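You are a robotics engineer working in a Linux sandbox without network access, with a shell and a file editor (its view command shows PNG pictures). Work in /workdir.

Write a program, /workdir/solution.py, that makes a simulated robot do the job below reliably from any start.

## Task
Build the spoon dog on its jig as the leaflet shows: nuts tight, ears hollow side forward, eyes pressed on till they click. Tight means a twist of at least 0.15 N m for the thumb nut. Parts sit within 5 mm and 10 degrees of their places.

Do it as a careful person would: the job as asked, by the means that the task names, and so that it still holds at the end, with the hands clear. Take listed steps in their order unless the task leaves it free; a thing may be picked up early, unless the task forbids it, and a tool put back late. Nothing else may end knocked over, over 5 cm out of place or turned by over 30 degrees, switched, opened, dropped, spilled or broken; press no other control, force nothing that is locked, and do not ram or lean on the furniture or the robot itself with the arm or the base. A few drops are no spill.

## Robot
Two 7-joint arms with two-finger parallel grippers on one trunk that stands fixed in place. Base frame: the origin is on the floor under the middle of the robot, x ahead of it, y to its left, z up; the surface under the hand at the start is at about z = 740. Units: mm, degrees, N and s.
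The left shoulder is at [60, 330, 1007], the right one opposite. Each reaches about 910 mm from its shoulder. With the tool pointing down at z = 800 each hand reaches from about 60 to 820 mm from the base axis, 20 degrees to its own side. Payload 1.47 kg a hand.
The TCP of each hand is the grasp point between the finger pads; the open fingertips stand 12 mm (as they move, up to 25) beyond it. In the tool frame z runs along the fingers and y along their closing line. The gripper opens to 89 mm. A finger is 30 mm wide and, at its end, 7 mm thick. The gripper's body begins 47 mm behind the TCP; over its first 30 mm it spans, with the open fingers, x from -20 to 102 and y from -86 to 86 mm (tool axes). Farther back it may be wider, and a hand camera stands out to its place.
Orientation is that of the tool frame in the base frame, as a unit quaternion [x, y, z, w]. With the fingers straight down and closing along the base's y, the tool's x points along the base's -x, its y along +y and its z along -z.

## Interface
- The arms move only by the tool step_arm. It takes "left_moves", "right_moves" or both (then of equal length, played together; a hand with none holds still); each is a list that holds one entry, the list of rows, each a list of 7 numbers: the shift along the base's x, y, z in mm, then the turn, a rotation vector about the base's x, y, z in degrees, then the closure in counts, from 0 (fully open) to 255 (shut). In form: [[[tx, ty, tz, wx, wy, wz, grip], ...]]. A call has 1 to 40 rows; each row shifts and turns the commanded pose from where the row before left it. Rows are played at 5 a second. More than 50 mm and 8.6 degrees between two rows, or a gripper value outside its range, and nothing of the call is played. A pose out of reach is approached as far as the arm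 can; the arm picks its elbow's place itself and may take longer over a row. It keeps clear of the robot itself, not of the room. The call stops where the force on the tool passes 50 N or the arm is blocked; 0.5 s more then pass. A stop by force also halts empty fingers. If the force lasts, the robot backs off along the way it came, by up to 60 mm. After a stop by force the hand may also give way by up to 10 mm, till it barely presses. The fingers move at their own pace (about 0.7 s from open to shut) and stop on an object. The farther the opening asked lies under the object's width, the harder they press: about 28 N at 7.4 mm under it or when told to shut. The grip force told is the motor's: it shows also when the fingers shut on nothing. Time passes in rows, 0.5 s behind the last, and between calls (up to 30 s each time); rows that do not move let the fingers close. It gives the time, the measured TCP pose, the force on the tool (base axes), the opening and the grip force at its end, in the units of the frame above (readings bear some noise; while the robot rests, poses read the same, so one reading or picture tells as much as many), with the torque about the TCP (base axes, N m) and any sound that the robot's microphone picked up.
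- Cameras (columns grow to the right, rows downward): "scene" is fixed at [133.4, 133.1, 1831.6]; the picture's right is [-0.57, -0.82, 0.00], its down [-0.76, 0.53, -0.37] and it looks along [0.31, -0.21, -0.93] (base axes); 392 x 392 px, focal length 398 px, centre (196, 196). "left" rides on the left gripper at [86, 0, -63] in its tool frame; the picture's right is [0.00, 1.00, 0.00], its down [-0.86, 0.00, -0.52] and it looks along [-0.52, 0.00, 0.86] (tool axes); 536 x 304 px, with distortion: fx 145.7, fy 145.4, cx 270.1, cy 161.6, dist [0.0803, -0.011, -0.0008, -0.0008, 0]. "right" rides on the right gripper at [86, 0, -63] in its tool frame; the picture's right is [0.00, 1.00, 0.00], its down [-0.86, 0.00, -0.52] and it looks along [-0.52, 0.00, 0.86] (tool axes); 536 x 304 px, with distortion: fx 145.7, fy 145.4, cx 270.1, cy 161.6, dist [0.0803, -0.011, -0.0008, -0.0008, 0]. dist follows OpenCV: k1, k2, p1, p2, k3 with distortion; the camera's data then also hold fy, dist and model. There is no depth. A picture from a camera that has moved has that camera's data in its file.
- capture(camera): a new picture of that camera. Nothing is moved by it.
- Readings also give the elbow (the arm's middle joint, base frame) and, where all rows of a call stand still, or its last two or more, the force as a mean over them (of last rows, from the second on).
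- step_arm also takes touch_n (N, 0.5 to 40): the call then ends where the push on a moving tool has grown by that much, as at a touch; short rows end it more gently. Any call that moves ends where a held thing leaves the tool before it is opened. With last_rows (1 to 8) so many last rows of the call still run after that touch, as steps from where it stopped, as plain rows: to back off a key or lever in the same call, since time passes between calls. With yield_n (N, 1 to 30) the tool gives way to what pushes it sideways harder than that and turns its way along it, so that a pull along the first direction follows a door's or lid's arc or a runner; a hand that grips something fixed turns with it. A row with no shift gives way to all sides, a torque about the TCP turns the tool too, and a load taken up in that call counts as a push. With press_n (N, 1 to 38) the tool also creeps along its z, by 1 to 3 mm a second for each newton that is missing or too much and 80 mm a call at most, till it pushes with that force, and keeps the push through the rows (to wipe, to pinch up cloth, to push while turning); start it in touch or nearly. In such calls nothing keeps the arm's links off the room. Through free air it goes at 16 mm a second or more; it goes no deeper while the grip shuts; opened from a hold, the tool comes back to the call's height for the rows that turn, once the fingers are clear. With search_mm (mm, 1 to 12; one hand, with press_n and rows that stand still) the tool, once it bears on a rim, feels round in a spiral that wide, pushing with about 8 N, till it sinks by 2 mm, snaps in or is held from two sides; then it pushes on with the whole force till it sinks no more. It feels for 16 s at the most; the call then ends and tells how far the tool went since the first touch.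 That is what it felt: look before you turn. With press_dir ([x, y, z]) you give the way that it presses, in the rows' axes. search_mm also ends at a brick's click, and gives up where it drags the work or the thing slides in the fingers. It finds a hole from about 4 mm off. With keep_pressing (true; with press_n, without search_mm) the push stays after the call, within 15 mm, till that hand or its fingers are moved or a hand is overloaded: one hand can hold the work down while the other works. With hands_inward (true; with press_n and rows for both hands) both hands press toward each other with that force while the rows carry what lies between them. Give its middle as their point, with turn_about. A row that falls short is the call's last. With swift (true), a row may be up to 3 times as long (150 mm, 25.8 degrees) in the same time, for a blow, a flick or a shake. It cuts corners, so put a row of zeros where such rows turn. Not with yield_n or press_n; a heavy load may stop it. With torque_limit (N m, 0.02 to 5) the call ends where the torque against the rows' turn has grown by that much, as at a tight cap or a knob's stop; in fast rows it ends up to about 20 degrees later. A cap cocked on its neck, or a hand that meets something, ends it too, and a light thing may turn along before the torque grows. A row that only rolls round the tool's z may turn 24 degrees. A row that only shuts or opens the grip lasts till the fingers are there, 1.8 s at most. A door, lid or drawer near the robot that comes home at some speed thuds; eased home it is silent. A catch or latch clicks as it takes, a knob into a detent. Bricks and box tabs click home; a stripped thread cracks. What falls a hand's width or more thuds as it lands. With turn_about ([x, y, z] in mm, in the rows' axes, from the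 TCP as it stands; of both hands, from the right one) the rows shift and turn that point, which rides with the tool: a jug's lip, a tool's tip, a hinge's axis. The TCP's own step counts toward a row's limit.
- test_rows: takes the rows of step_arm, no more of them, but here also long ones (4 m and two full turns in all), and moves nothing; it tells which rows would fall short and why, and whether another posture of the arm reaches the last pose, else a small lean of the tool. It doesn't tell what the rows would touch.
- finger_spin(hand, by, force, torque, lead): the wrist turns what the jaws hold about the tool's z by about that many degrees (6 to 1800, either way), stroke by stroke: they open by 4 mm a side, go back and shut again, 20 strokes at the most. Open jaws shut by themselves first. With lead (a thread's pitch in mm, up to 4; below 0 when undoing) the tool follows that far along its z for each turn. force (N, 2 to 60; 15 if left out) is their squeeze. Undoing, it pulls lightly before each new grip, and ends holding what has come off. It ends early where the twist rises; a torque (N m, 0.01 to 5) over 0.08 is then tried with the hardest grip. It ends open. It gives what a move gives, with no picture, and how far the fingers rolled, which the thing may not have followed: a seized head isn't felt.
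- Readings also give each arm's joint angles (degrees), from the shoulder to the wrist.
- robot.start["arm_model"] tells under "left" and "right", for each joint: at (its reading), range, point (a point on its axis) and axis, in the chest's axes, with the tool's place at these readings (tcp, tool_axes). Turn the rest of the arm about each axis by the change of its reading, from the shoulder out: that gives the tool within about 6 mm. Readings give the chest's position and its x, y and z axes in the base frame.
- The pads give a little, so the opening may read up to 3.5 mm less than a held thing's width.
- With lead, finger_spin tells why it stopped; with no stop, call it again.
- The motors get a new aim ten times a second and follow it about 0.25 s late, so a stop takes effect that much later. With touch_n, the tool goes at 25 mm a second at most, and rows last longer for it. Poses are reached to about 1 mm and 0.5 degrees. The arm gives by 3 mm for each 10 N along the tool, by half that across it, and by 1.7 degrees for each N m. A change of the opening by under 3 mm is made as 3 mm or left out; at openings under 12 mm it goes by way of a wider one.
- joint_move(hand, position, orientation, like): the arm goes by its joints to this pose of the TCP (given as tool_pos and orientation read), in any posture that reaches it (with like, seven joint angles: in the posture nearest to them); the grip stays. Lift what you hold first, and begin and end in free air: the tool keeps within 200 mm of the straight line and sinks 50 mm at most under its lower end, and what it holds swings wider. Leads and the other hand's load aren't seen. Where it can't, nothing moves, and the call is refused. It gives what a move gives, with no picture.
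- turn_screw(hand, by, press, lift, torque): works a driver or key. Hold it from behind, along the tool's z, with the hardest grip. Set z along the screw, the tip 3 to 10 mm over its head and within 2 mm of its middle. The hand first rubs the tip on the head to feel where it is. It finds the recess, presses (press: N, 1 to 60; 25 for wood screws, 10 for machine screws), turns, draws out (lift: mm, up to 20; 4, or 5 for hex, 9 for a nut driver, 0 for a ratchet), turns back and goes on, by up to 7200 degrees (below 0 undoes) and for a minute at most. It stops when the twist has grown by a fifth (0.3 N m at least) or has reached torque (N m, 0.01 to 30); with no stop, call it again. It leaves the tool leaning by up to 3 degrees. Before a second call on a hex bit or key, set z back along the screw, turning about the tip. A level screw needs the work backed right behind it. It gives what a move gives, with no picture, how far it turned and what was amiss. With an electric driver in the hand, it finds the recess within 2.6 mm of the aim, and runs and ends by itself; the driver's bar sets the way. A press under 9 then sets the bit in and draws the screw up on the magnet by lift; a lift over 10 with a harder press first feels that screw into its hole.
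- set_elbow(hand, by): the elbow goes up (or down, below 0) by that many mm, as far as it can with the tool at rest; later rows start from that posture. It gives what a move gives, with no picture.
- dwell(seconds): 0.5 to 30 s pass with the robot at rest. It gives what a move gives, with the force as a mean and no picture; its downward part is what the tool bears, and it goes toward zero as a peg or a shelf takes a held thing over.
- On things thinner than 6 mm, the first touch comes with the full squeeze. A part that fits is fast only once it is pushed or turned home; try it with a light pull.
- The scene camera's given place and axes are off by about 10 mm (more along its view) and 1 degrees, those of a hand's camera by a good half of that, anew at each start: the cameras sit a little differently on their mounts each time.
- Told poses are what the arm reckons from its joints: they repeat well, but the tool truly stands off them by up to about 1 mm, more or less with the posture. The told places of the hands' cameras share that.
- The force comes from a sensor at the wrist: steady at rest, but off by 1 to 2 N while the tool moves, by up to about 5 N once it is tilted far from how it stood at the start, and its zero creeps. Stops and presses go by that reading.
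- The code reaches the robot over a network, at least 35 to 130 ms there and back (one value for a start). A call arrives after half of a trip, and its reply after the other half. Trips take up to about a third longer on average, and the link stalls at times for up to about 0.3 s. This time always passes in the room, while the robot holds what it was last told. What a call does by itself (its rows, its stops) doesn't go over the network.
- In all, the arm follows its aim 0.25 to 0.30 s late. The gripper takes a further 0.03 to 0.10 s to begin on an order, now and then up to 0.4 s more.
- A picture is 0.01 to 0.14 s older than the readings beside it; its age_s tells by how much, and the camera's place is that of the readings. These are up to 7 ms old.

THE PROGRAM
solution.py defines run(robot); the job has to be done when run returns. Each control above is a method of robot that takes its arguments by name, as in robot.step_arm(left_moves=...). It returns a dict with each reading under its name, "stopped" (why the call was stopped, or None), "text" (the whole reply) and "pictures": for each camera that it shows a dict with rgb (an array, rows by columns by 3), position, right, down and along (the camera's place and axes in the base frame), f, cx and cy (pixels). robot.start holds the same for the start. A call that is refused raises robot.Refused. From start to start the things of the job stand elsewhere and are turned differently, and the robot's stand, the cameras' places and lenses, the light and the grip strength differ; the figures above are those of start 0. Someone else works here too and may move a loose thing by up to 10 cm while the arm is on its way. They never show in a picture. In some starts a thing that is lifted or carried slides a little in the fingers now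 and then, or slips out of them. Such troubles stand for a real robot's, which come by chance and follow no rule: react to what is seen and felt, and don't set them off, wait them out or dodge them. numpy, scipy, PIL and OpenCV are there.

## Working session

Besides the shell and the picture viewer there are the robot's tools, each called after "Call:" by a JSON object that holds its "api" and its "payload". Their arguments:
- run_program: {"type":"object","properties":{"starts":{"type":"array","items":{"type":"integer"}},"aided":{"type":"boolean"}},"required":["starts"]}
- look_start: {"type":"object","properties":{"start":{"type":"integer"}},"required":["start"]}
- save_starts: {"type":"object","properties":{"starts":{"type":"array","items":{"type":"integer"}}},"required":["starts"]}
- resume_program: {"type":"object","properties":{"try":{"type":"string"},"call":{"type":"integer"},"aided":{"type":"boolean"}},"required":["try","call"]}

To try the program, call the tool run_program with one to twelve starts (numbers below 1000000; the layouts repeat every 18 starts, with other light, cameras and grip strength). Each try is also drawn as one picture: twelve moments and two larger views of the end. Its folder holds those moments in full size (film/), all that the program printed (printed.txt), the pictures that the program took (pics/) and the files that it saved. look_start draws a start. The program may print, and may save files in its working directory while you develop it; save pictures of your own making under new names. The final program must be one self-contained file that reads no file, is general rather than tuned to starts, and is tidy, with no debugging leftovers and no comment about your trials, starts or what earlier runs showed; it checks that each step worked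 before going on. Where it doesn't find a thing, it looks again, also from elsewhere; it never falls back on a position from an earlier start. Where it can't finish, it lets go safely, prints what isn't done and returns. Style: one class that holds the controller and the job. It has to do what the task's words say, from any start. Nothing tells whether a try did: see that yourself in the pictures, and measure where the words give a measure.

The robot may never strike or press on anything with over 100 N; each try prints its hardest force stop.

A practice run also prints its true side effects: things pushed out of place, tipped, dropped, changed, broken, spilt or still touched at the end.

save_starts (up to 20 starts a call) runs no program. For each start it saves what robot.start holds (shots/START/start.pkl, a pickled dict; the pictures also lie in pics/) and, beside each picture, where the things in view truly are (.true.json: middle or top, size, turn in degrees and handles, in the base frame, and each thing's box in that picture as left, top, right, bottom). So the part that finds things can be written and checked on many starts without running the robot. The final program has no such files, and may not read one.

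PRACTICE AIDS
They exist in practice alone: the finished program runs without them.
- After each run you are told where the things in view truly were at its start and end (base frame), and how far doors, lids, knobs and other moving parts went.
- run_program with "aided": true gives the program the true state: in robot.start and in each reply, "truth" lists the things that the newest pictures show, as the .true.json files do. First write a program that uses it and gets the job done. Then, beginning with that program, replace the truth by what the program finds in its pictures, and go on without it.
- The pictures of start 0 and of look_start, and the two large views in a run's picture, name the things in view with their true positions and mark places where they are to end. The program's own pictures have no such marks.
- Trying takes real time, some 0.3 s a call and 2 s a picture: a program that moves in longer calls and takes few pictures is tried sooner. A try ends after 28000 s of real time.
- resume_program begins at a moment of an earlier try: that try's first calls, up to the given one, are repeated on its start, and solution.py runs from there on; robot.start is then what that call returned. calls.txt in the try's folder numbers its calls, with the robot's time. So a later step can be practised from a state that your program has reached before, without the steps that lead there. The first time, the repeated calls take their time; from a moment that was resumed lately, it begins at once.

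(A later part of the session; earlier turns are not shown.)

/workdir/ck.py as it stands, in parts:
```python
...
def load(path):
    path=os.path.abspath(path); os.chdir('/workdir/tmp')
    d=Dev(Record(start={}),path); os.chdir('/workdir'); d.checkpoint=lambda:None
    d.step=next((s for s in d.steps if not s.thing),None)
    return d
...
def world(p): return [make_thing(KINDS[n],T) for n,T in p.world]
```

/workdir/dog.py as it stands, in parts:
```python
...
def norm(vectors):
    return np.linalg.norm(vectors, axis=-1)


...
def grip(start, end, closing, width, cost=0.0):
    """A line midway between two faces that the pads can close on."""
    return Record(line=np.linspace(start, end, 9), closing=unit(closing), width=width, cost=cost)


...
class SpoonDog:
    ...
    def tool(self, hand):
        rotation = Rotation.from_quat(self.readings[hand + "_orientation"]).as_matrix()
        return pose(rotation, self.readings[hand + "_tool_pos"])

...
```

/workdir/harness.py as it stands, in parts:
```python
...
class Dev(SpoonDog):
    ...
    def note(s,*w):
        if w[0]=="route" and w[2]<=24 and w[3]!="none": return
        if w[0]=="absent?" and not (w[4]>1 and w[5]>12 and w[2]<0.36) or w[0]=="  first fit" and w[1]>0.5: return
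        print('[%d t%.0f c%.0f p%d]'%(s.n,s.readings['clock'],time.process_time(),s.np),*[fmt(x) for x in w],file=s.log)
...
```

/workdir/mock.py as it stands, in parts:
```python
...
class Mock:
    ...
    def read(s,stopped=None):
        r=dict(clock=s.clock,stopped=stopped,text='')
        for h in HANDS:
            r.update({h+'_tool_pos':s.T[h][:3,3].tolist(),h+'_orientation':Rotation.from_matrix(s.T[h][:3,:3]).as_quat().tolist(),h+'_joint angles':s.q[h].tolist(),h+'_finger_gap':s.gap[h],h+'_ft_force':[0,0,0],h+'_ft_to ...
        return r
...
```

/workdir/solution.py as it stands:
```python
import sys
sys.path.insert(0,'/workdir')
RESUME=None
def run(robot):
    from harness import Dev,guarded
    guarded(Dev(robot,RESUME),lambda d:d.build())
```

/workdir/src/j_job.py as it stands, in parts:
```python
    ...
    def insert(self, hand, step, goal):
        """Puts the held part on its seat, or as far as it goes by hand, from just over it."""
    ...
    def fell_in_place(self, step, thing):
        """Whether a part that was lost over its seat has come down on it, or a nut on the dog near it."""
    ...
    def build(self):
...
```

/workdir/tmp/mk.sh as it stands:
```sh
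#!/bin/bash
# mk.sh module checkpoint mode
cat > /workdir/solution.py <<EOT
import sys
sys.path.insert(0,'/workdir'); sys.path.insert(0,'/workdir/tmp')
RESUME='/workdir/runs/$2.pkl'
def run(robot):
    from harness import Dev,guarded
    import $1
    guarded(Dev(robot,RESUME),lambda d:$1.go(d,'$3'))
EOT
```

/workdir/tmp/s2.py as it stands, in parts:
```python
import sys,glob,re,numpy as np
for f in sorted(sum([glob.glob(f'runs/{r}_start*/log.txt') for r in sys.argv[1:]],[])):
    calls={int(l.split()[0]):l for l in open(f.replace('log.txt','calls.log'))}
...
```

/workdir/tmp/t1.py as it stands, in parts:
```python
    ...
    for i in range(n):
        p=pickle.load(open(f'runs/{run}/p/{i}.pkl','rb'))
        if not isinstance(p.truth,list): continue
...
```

```bash
cd /workdir; ./rs; cat > tmp/x5.py <<'EOF'
from harness import *
def go(d,mode):
    thing=d.held['left']; d.held['left']=None; thing.pose=d.tool('left')@thing.in_hand; d.things.remove(thing); d.grip['left']=255.0; d.n=718
    step=next(s for s in d.steps if not s.thing)
    d.note('fell',d.fell_in_place(step,thing))
    d.build()
EOF
bash tmp/mk.sh x5 033_start40/c694 a; cp -r src bak/src_ctx10a
```

```text
(no output)
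```

Call:
{"api": "resume_program", "payload": {"try": "033_start40", "call": 718, "aided": true}}

```text
start 40: the program ran to its end; ended at 2603 s after 318 calls; force stops 0; side effects: none; picture: runs/034_start40/film.png
truly, at the start (base frame, mm): spoon spine middle [756.0, 534.0, 761.0], turned -161.0 degrees; spoon tongue middle [560.0, 476.0, 768.0], turned -87.0 degrees; spoon skull middle [466.0, 459.0, 779.0], turned -87.0 degrees; right hind leg middle [594.0, -98.0, 791.0], turned -91.0 degrees; left hind leg middle [704.0, -94.0, 795.0], turned 7.0 degrees; right front leg middle [877.0, -126.0, 791.0], turned 154.0 degrees; left front leg middle [653.0, -219.0, 795.0], turned 92.0 degrees; spoon ear middle [505.0, -4.0, 780.0], turned -90.0 degrees; spoon ear middle [504.0, -54.0, 780.0], turned -90.0 degrees; spoon tail middle [504.0, -115.0, 793.0], turned -90.0 degrees; spacer ring middle [503.0, -159.0, 759.0], turned -90.0 degrees; spacer ring middle [503.0, -204.0, 759.0], turned -90.0 degrees; thumb nut middle [457.0, 259.0, 749.0], turned 26.0 degrees; thumb nut middle [692.0, 34.0, 752.0], turned -166.0 degrees; thumb nut middle [436.0, 131.0, 749.0], turned -151.0 degrees; bead eye middle [496.0, 76.0, 746.0], turned -174.0 degrees
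truly, at the end (base frame, mm): spoon spine middle [619.0, 205.0, 869.0], turned -90.0 degrees; spoon tongue middle [619.0, 312.0, 884.0], turned -89.0 degrees; spoon skull middle [620.0, 295.0, 895.0], turned -91.0 degrees; right hind leg middle [641.0, 122.0, 803.0], turned -87.0 degrees; left hind leg middle [598.0, 120.0, 807.0], turned -87.0 degrees; right front leg middle [642.0, 234.0, 803.0], turned -92.0 degrees; left front leg middle [598.0, 235.0, 807.0], turned -90.0 degrees; spoon ear middle [604.0, 279.0, 922.0], turned -91.0 degrees; spoon ear middle [635.0, 279.0, 922.0], turned -89.0 degrees; spoon tail middle [621.0, 67.0, 886.0], turned -90.0 degrees; spacer ring middle [620.0, 103.0, 865.0], turned 134.0 degrees; spacer ring middle [619.0, 203.0, 865.0], turned 45.0 degrees; thumb nut middle [620.0, 203.0, 877.0], turned -142.0 degrees; thumb nut middle [619.0, 257.0, 907.0], turned 76.0 degrees; thumb nut middle [620.0, 103.0, 877.0], turned -91.0 degrees; bead eye middle [611.0, 305.0, 904.0], turned -154.0 degrees
At the neck nut: the nut slipped out of the fingers.
At the left eye: there is no way to bring the eye to its place.
At the left eye: the eye was put down.
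The spoon dog is built.
```

```bash
cd /workdir; ./rs; W=170 X="agree\|elbow\|route\|watch\|peck\|board" ./lg 034_start40 0 70 | cut -c1-170
```

```text
[724 p3] fell in place? ((0.18 2.26) (0.18 5.50) (0.17 7.19))
[724 p3] perched? (0.52 283 [613 272 906] [-0.6 0.8 -0.2])
[724 p3] fell True
[724 p3] ===== neck nut
[724 p3] way nut left set down 10.96 width 23.00 tip [0.0 -4.1 6.3] z [0.0 0.5 -0.9] leans (71 15)
[731 p6] locate nut 0.57 was 0.52 [-1.6 -0.2 -1.0 -1.2 5.3 4.7]
[733 p6] at grasp nut [-0.2 -0.8 0.1]
[734 p6] closed 23.20 for 23.00 (-0.50 -0.70 -1.10)
[734 p6] lift 0 8.42 8.42 12.00
[735 p6] way nut left set down 6.03 width 23.00 tip [0.0 -4.3 6.1] z [0.0 0.5 -0.9] leans (15)
[745 p9] in hand nut 0 0 0.56 219 [0.8 0.2 -0.6] [-0.7 -4.8 -0.4]
[745 p9]    truth [0.1 -0.4 0.0] tilt 19.56 17
[747 p9] set down nut [-0.6 -0.0 -0.6]
[756 p12] closely nut 0.52 0.61 [609 -38.7 749] up [0.0 -0.0 1.0] moved 2.90
[756 p12]    truth [0.9 -0.7 0.0] tilt 0.07 0
[756 p12] way nut left mount 2.89 width 23.00 tip [0.0 -0.0 12.3] z [0.0 -0.0 -1.0] leans (0 0)
[765 p15] locate nut 0.65 was 0.61 [0.6 -0.8 -0.0 -0.4 -0.0 -0.3]
[767 p15] at grasp nut [0.7 0.2 0.1]
[768 p15] closed 23.20 for 23.00 (0.60 -0.70 -1.00)
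[768 p15] lift 0 7.97 7.97 12.00
[769 p15] --- mount
[770 p15] stopped step_arm stopped in row 4 (left hand): the held thing left the tool; the commanded pose is now the measured one
[771 p15] TROUBLE the nut slipped out of the fingers
[780 p19] found ((nut 0.65 [597 -30.0 749]))
[788 p22] closely nut 0.65 0.61 [597 -30.5 749] up [0.0 0.0 1.0] moved 0.66
[788 p22]    truth [0.4 -0.5 0.0] tilt 0.03 0
[788 p22] way nut left mount 2.89 width 23.00 tip [0.0 -0.0 12.3] z [0.0 -0.0 -1.0] leans (0 0)
[796 p25] locate nut 0.65 was 0.61 [0.4 -0.6 -0.0 -0.2 0.0 1.5]
[798 p25] at grasp nut [0.4 -0.6 0.2]
[799 p25] closed 23.20 for 23.00 (-0.20 -1.60 -0.80)
[799 p25] lift 0 7.94 7.94 12.00
[800 p25] --- mount
[806 p28] align spine 0.52 640 [0.4 1.8 0.1 0.0 -0.0 0.8]
[811 p30] in hand nut 0 0 0.64 381 [-0.3 0.1 0.5] [-0.6 -0.9 -0.4]
[811 p30]    truth [1.3 -0.2 0.1] tilt 1.22 1
[816 p30]   in after 1 neck nut [-0.7 0.3 6.2]
[819 p30]   thread True 0.70 1.55
[821 p30] spin 1090.00 [619 257 937]
[822 p30] stopped finger_spin the twist at the wrist rose to the torque asked for
[822 p30] spin 1013.00 [620 257 935]
[828 p32] inspect neck nut 0.64 229 [-0.8 0.2 -0.4] [0.1 0.5 1.0]
[828 p32] ===== left eye
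[828 p32] way eye left mount 3.56 width 11.60 tip [0.0 -11.5 2.3] z [0.0 -0.0 -1.0] leans (0 0)
[835 p35] locate eye 0.70 was 0.54 [-1.1 -0.2 -1.1 -0.1 -0.2 0.5]
[837 p35] at grasp eye [0.5 -0.1 0.0]
[838 p35] closed 12.00 for 11.60 (-0.30 -1.10 -1.10)
[838 p35] lift 0 6.88 6.88 12.00
[839 p35] --- mount
[845 p38] align skull 0.53 1015 [-0.2 -0.7 0.5 0.3 0.1 -0.3]
[850 p40]   first fit 0.02
[850 p40] in hand eye 0 20 0.51 75 [0.5 -0.4 -11.0] [3.5 25.2 -4.4]
[850 p40]    truth [-0.4 0.2 -0.1] tilt 25.52 1
[850 p40] TROUBLE there is no way to bring the eye to its place
[854 p40] TROUBLE the eye was put down
[862 p44] found ((eye 0.70 [448 101 747]))
[868 p47] closely eye 0.70 0.69 [448 101 747] up [-0.0 0.0 1.0] moved 0.30
[868 p47]    truth [0.3 -0.4 0.5] tilt 0.09 0
[868 p47] way eye left mount 3.56 width 11.60 tip [0.0 11.5 2.2] z [0.0 -0.0 -1.0] leans (0 0)
[875 p50] locate eye 0.63 was 0.69 [-0.0 -0.8 -1.0 0.0 0.0 0.5]
[877 p50] at grasp eye [0.8 -0.1 -0.2]
[878 p50] closed 12.00 for 11.60 (-0.30 -0.40 -1.00)
[878 p50] lift 0 7.02 7.02 12.00
[879 p50] --- mount
[885 p53] align skull 0.53 760 [0.4 -0.1 0.1 1.7 -1.0 -0.4]
[890 p55] in hand eye 0 0 0.57 74 [1.5 0.2 -1.7] [0.0 -1.3 0.4]
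[890 p55]    truth [0.3 0.2 0.8] tilt 1.64 1
[899 p55]   in after 3 left eye [-0.4 0.5 2.9]
[900 p55] heard snap
[900 p55] press 12 -1.80 [0.4 0.5 10.7]
[901 p55] eased -1.50 (-0.30 -0.60 5.50)
```

```bash
cd /workdir; export OPENBLAS_NUM_THREADS=1 OMP_NUM_THREADS=1; cat > tmp/q6.py <<'EOF'
import glob,pickle,os,sys,re,numpy as np
sys.path.insert(0,'/workdir')
from harness import *
rows={}
for run in sorted(sum([glob.glob(f'runs/{r}_start*') for r in sys.argv[1:]],[])):
    if 'is built' not in open(run+'/printed.txt').read(): continue
    n=len(os.listdir(run+'/p')); seen={}; jig=None
    for i in list(range(n-12,n))+[8,9,10]:
        p=pickle.load(open(f'{run}/p/{i}.pkl','rb'))
        for x in p.truth:
            if 'jig' in x['name']: jig=np.array(x['centre'])
            elif i>20 and ('leg' in x['name'] or x['name'] in('spoon spine','spoon tail','spoon skull','spoon tongue')): seen[x['name']]=x
            elif i>20 and 'ear' in x['name']: seen['ear%d'%(x['centre'][0]>p.world[0][1][0,3])]=x
    if jig is None: jig=p.world[0][1][:3,3]
    rows[run]={k:np.array([*(np.array(x['centre'])-jig*[1,1,0]),x['yaw'],x['tilt']]) for k,x in seen.items()}
names=sorted({k for r in rows.values() for k in r})
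med={k:np.median([r[k] for r in rows.values() if k in r],0) for k in names}
print(' '*12,*['%-11s'%k.replace('spoon ','').replace(' leg','')[:11] for k in names])
for run,r in rows.items():
    print(run[5:].ljust(12),*['%3.1f %3d %2d '%(np.linalg.norm((r[k]-med[k])[:3]),r[k][3]+90,r[k][4]) if k in r else ' '*11 for k in names])
EOF
./py tmp/q6.py 024 028 033
```

```text
Traceback (most recent call last):
  File "/workdir/tmp/q6.py", line 7, in <module>
    n=len(os.listdir(run+'/p')); seen={}; jig=None
          ~~~~~~~~~~^^^^^^^^^^
FileNotFoundError: [Errno 2] No such file or directory: 'runs/024_start1/p'
```

```bash
cd /workdir; export OPENBLAS_NUM_THREADS=1 OMP_NUM_THREADS=1; ./py tmp/q6.py 028 033; df -h /workdir | tail -1; du -sh runs
```

```text
             ear0        ear1        left front  left hind   right front right hind  skull       spine       tail        tongue     
028_start20  1.7   1  4  3.0   1  1  1.8   3  0  1.5   3  0  2.2  -6  0  2.7   1  0  2.5   0  0  2.7   1  0  2.5   1  4  2.1   0  0 
028_start24  2.2   2  3  3.5   0  3  1.5   0  0  1.5   0  0  3.8   1  0  2.5   3  0  2.5   0  0  3.5   1  0  2.5   1  4  1.3  -2  0 
028_start25  2.6   4  1  3.6   1  1  1.5   2  0  1.5   2  0  3.6   2  0  1.8   0  0  2.7   1  0  1.8   1  0  2.7   1  4  2.7   1  0 
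028_start26  1.6   1  4  0.5  -1  1  1.0   1  0  1.0   1  0  1.1  -2  0  0.0   1  0  1.0   0  0  0.0   0  0  0.0   0  4  2.3  -2  0 
028_start31  2.2  -2  1  2.9  -1  4  0.5  -1  0  1.5  -1  0  3.5   0  0  2.5   4  0  1.8  -1  0  2.5   1  0  1.5   1  4  2.3  -1  0 
028_start33  4.5   1  2  3.6  -1  4  3.8   1  0  1.6   4  0  3.2   0  0  4.5  -4  0  3.8  -1  0  2.9   0  0  2.1   0  4  3.4   0  0 
033_start36  1.2  -4  2  1.1  -4  1  2.0   3  0  1.4   2  0  1.1  -2  0  0.0   3  0  2.0  -2  0  1.0   0  0  2.2   0  4  1.3  -1  0 
033_start37  2.5   0  4  3.0   1  4  1.5   2  0  2.5   1  0  2.2  -2  0  2.7   1  0  2.5   0  0  2.5   0  0  2.5   0  4  3.0  -1  0 
033_start38  2.5  -2  4  1.1  -2  4  2.9   0  0  2.9   2  0  6.0   3  0  3.5   3  0  2.5  -2  0  3.5   0  0  3.5   0  4  2.0  -2  0 
033_start41  2.5   1  2  3.4  -1  4  4.3   2  0  3.5   1  0  3.2   0  0  3.5   3  0  2.5  -1  0  4.3   0  0  4.3   0  4  2.4  -1  0 
033_start42  5.5   0  4  4.5   0  5  5.2   2  0  6.9  -1  0  5.0   1  0  6.1   4  0  5.6   0  0  4.7   1  0  5.6   1  4  4.4   1  0 
033_start43  2.5   3  2  3.0   0  4  2.5   1  0  2.5   1  0  3.0  -2  0  2.5   2  0  2.5   0  0  2.5   0  0  2.7   0  5  2.0   0  0 
033_start45  7.0   3  4  5.5   2  3  6.0   2  0  6.0   2  0  5.5  -1  0  5.0   3  0  6.0   2  0  6.0   0  0  6.0   0  4  5.8   1  0 
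033_start46  2.4   2  3  1.1   3  1  1.4   1  0  1.0   2  0  0.5  -1  0  1.0   2  0  1.4   0  0  1.0   0  0  1.0   0  4  0.6   0  0 
033_start48  2.8   3  1  3.4   1  4  4.3   2  0  4.9   2  0  4.0   1  0  4.3   3  0  3.5   1  0  3.5   0  0  4.3   0  4  3.8   1  0 
033_start49  2.5   3  2  2.0   2  1  3.6   1  0  2.5   1  0  1.4   2  0  2.5   3  0  2.7   0  0  2.5   0  0  2.5   0  4  2.0   0  0 
/dev/vda        252G  8.0G   74G  10% /
5.9G	runs
```

```bash
cd /workdir; export OPENBLAS_NUM_THREADS=1 OMP_NUM_THREADS=1; sed -i "s|    if jig is None: jig=.*|    jig=np.array(seen['spoon spine']['centre'])|" tmp/q6.py; ./py tmp/q6.py 028 033; grep -n "def jig_kind" -A16 src/d_models.py;  grep -n "def leg_kind" -A26 src/d_models.py
```

```text
             ear0        ear1        left front  left hind   right front right hind  skull       spine       tail        tongue     
028_start20  1.4   1  4  1.0   1  1  1.4   3  0  1.4   3  0  3.6  -6  0  2.0   1  0  0.0   0  0  0.0   1  0  1.0   1  4  1.0   0  0 
028_start24  0.0   2  3  0.0   0  3  1.0   0  0  2.0   0  0  1.0   1  0  1.0   3  0  0.0   0  0  0.0   1  0  1.0   1  4  2.0  -2  0 
028_start25  1.4   4  1  1.4   1  1  0.0   2  0  1.0   2  0  1.4   2  0  2.0   0  0  1.4   1  0  0.0   1  0  2.2   1  4  1.0   1  0 
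028_start26  1.0   1  4  0.0  -1  1  0.0   1  0  1.0   1  0  1.4  -2  0  0.0   1  0  0.0   0  0  0.0   0  0  0.0   0  4  2.0  -2  0 
028_start31  1.0  -2  1  2.0  -1  4  1.0  -1  0  1.0  -1  0  1.0   0  0  0.0   4  0  1.0  -1  0  0.0   1  0  1.0   1  4  1.0  -1  0 
028_start33  1.0   1  2  1.4  -1  4  0.0   1  0  1.4   4  0  0.0   0  0  2.8  -4  0  0.0  -1  0  0.0   0  0  1.0   0  4  0.0   0  0 
033_start36  1.0  -4  2  1.0  -4  1  1.4   3  0  1.0   2  0  1.0  -2  0  1.0   3  0  1.4  -2  0  0.0   0  0  2.0   0  4  1.0  -1  0 
033_start37  1.0   0  4  0.0   1  4  1.4   2  0  0.0   1  0  1.4  -2  0  1.0   1  0  1.0   0  0  0.0   0  0  0.0   0  4  0.0  -1  0 
033_start38  1.0  -2  4  2.8  -2  4  0.0   0  0  1.0   2  0  2.2   3  0  0.0   3  0  2.0  -2  0  0.0   0  0  0.0   0  4  2.2  -2  0 
033_start41  1.4   1  2  1.0  -1  4  1.0   2  0  1.0   1  0  1.0   0  0  1.0   3  0  1.4  -1  0  0.0   0  0  1.4   0  4  1.4  -1  0 
033_start42  1.0   0  4  1.0   0  5  1.0   2  0  2.2  -1  0  1.4   1  0  1.4   4  0  0.0   0  0  0.0   1  0  1.0   1  4  1.0   1  0 
033_start43  1.0   3  2  1.0   0  4  1.0   1  0  0.0   1  0  1.0  -2  0  0.0   2  0  1.0   0  0  0.0   0  0  1.0   0  5  0.0   0  0 
033_start45  2.2   3  4  0.0   2  3  1.0   2  0  0.0   2  0  0.0  -1  0  1.0   3  0  1.0   2  0  0.0   0  0  0.0   0  4  2.0   1  0 
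033_start46  1.0   2  3  1.0   3  1  0.0   1  0  0.0   2  0  0.0  -1  0  0.0   2  0  0.0   0  0  0.0   0  0  0.0   0  4  0.0   0  0 
033_start48  0.0   3  1  1.4   1  4  1.4   2  0  1.4   2  0  1.0   1  0  1.0   3  0  1.0   1  0  0.0   0  0  1.0   0  4  1.0   1  0 
033_start49  1.0   3  2  0.0   2  1  1.0   1  0  0.0   1  0  1.4   2  0  0.0   3  0  0.0   0  0  0.0   0  0  0.0   0  4  0.0   0  0 
70:def jig_kind():
71-    marks = [paint(circle(48) * [35.1, 19.6, 0] + [x, y, 0]) for x, y in FOOT_MARKS]
72-    posts = [tube(14.9, 9.0, (0, POST_TOP), x) for x in (SHOULDER, HIP)] + [lathe([(11.8, 0), (11.8, 118.0)], -97.0)]
73-    guides = [lathe([(9, 0), (9, 3), (3, 7)], x, y) for x in (-31, 79) for y in (-58, 58)]
74-    guides += [block([(12, 18, 0), (12, 18, 3), (8, 13, 7)], x) for x in (-31, 79)]
75-    tabs = [box(ends, (-11, 11), (-12, -8)) for ends in ((-139, -121.3), (147.4, 165))]
76-    return make_kind("jig", join(box(*PLATE, (-12, 0)), *marks, *posts, *guides, *tabs), 3.0, PLATE)
77-
78-
79-def leaflet_kind():
80-    side = np.array([[-2, 0, 0], [158, 0, 256], [200, 0, 0]])
81-    return make_kind("leaflet", loft([side - 211 * Y, side + 211 * Y]), 9.0)
82-
83-
84-def spoon_board_kind():
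85-    top = ((-137.0, 137.0), (-140.0, 140.0))
86-    rests = [box((63, 75), (-6, 6), (0, 16)), box((1.5, 10.5), (-12, 12), (0, 16)), box((0, 44), (-101, -89), (0, 20)),
118:def leg_kind(hind, left):
119-    top = 110.0 if left else 102.0
120-    if hind:
121-        stem = [(10, 30.8, 1.8, 5.3), (23.3, 28.3, 22.8, 4.4), (7.6, 25.2, 50.5, 6.8), (-9.9, 22.5, 73.9, 11.4),
122-                (-0.9, 20.5, 93.3, 13.5), (0.1, 19.6, top - 0.4, 11.3)]
123-    else:
124-        stem = [(-1.9, 30.6, 2.4, 6.0), (5.7, 29.6, 11.2, 3.7), (2.7, 25.4, 48.5, 6.3), (0, 20.7, 90.5, 13.4),
125-                (0.1, 19.7, top - 0.4, 10.9)]
126-    foot = -24.6 if hind else -35.0
127-    mesh = join(moved(shift(foot, 31, 0), bowl(69.6, 40.0, 10.0)), strip(stem, 2.0),
128-                chamfered_ring(15.7, 6.9, (top - 8, top)), box((-2, 2), (7.5, 14.8), (top - 6.7, top - 1.1)))
129-    side = np.array([1, -1 if left else 1, 1])
130-    grips = [grip((0, 0, top - 7.5), (0, 0, top - 0.5), turn(Z, degrees)[:3, 0], 15.7, abs(degrees) / 40)
131-             for degrees in range(-45, 46, 15)]
132-    lower, upper = (np.array(stem[at][:3]) * side for at in ((1, 3) if hind else (2, 3)))
133-    for share in (0.35, 0.7):
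134-        ends = [lower + (upper - lower) * (share + off) for off in (-0.15, 0.15)]
135-        grips.append(grip(*ends, np.cross(upper - lower, Y), 2.4, 2.5))
136-    grips.append(grip(upper - 5 * Z, upper + 5 * Z, X, 13.4, 4.5))
137-    grips.append(grip((-6, 0, top - 4), (6, 0, top - 4), Z, 8.0, 2.0))
138-    grips.append(grip(side * (foot, 31, 1), side * (foot + 12, 31, 1), Y, 40.0, 4.0))
139-    name = f"{'left' if left else 'right'} {'hind' if hind else 'front'} leg"
140-    return make_kind(name, moved(np.diag([*side, 1.0]), mesh), grips=grips)
141-
142-
143-def spacer_kind():
144-    mesh = lathe([(7.8, 0), (18.2, 0), (18.2, 6), (7.8, 6), (7, 5.5), (7, 0.5)], closed=True)
```

```bash
cd /workdir; ./rs; cat solution.py | head -3
```

```text
import sys
sys.path.insert(0,'/workdir')
RESUME=None
```

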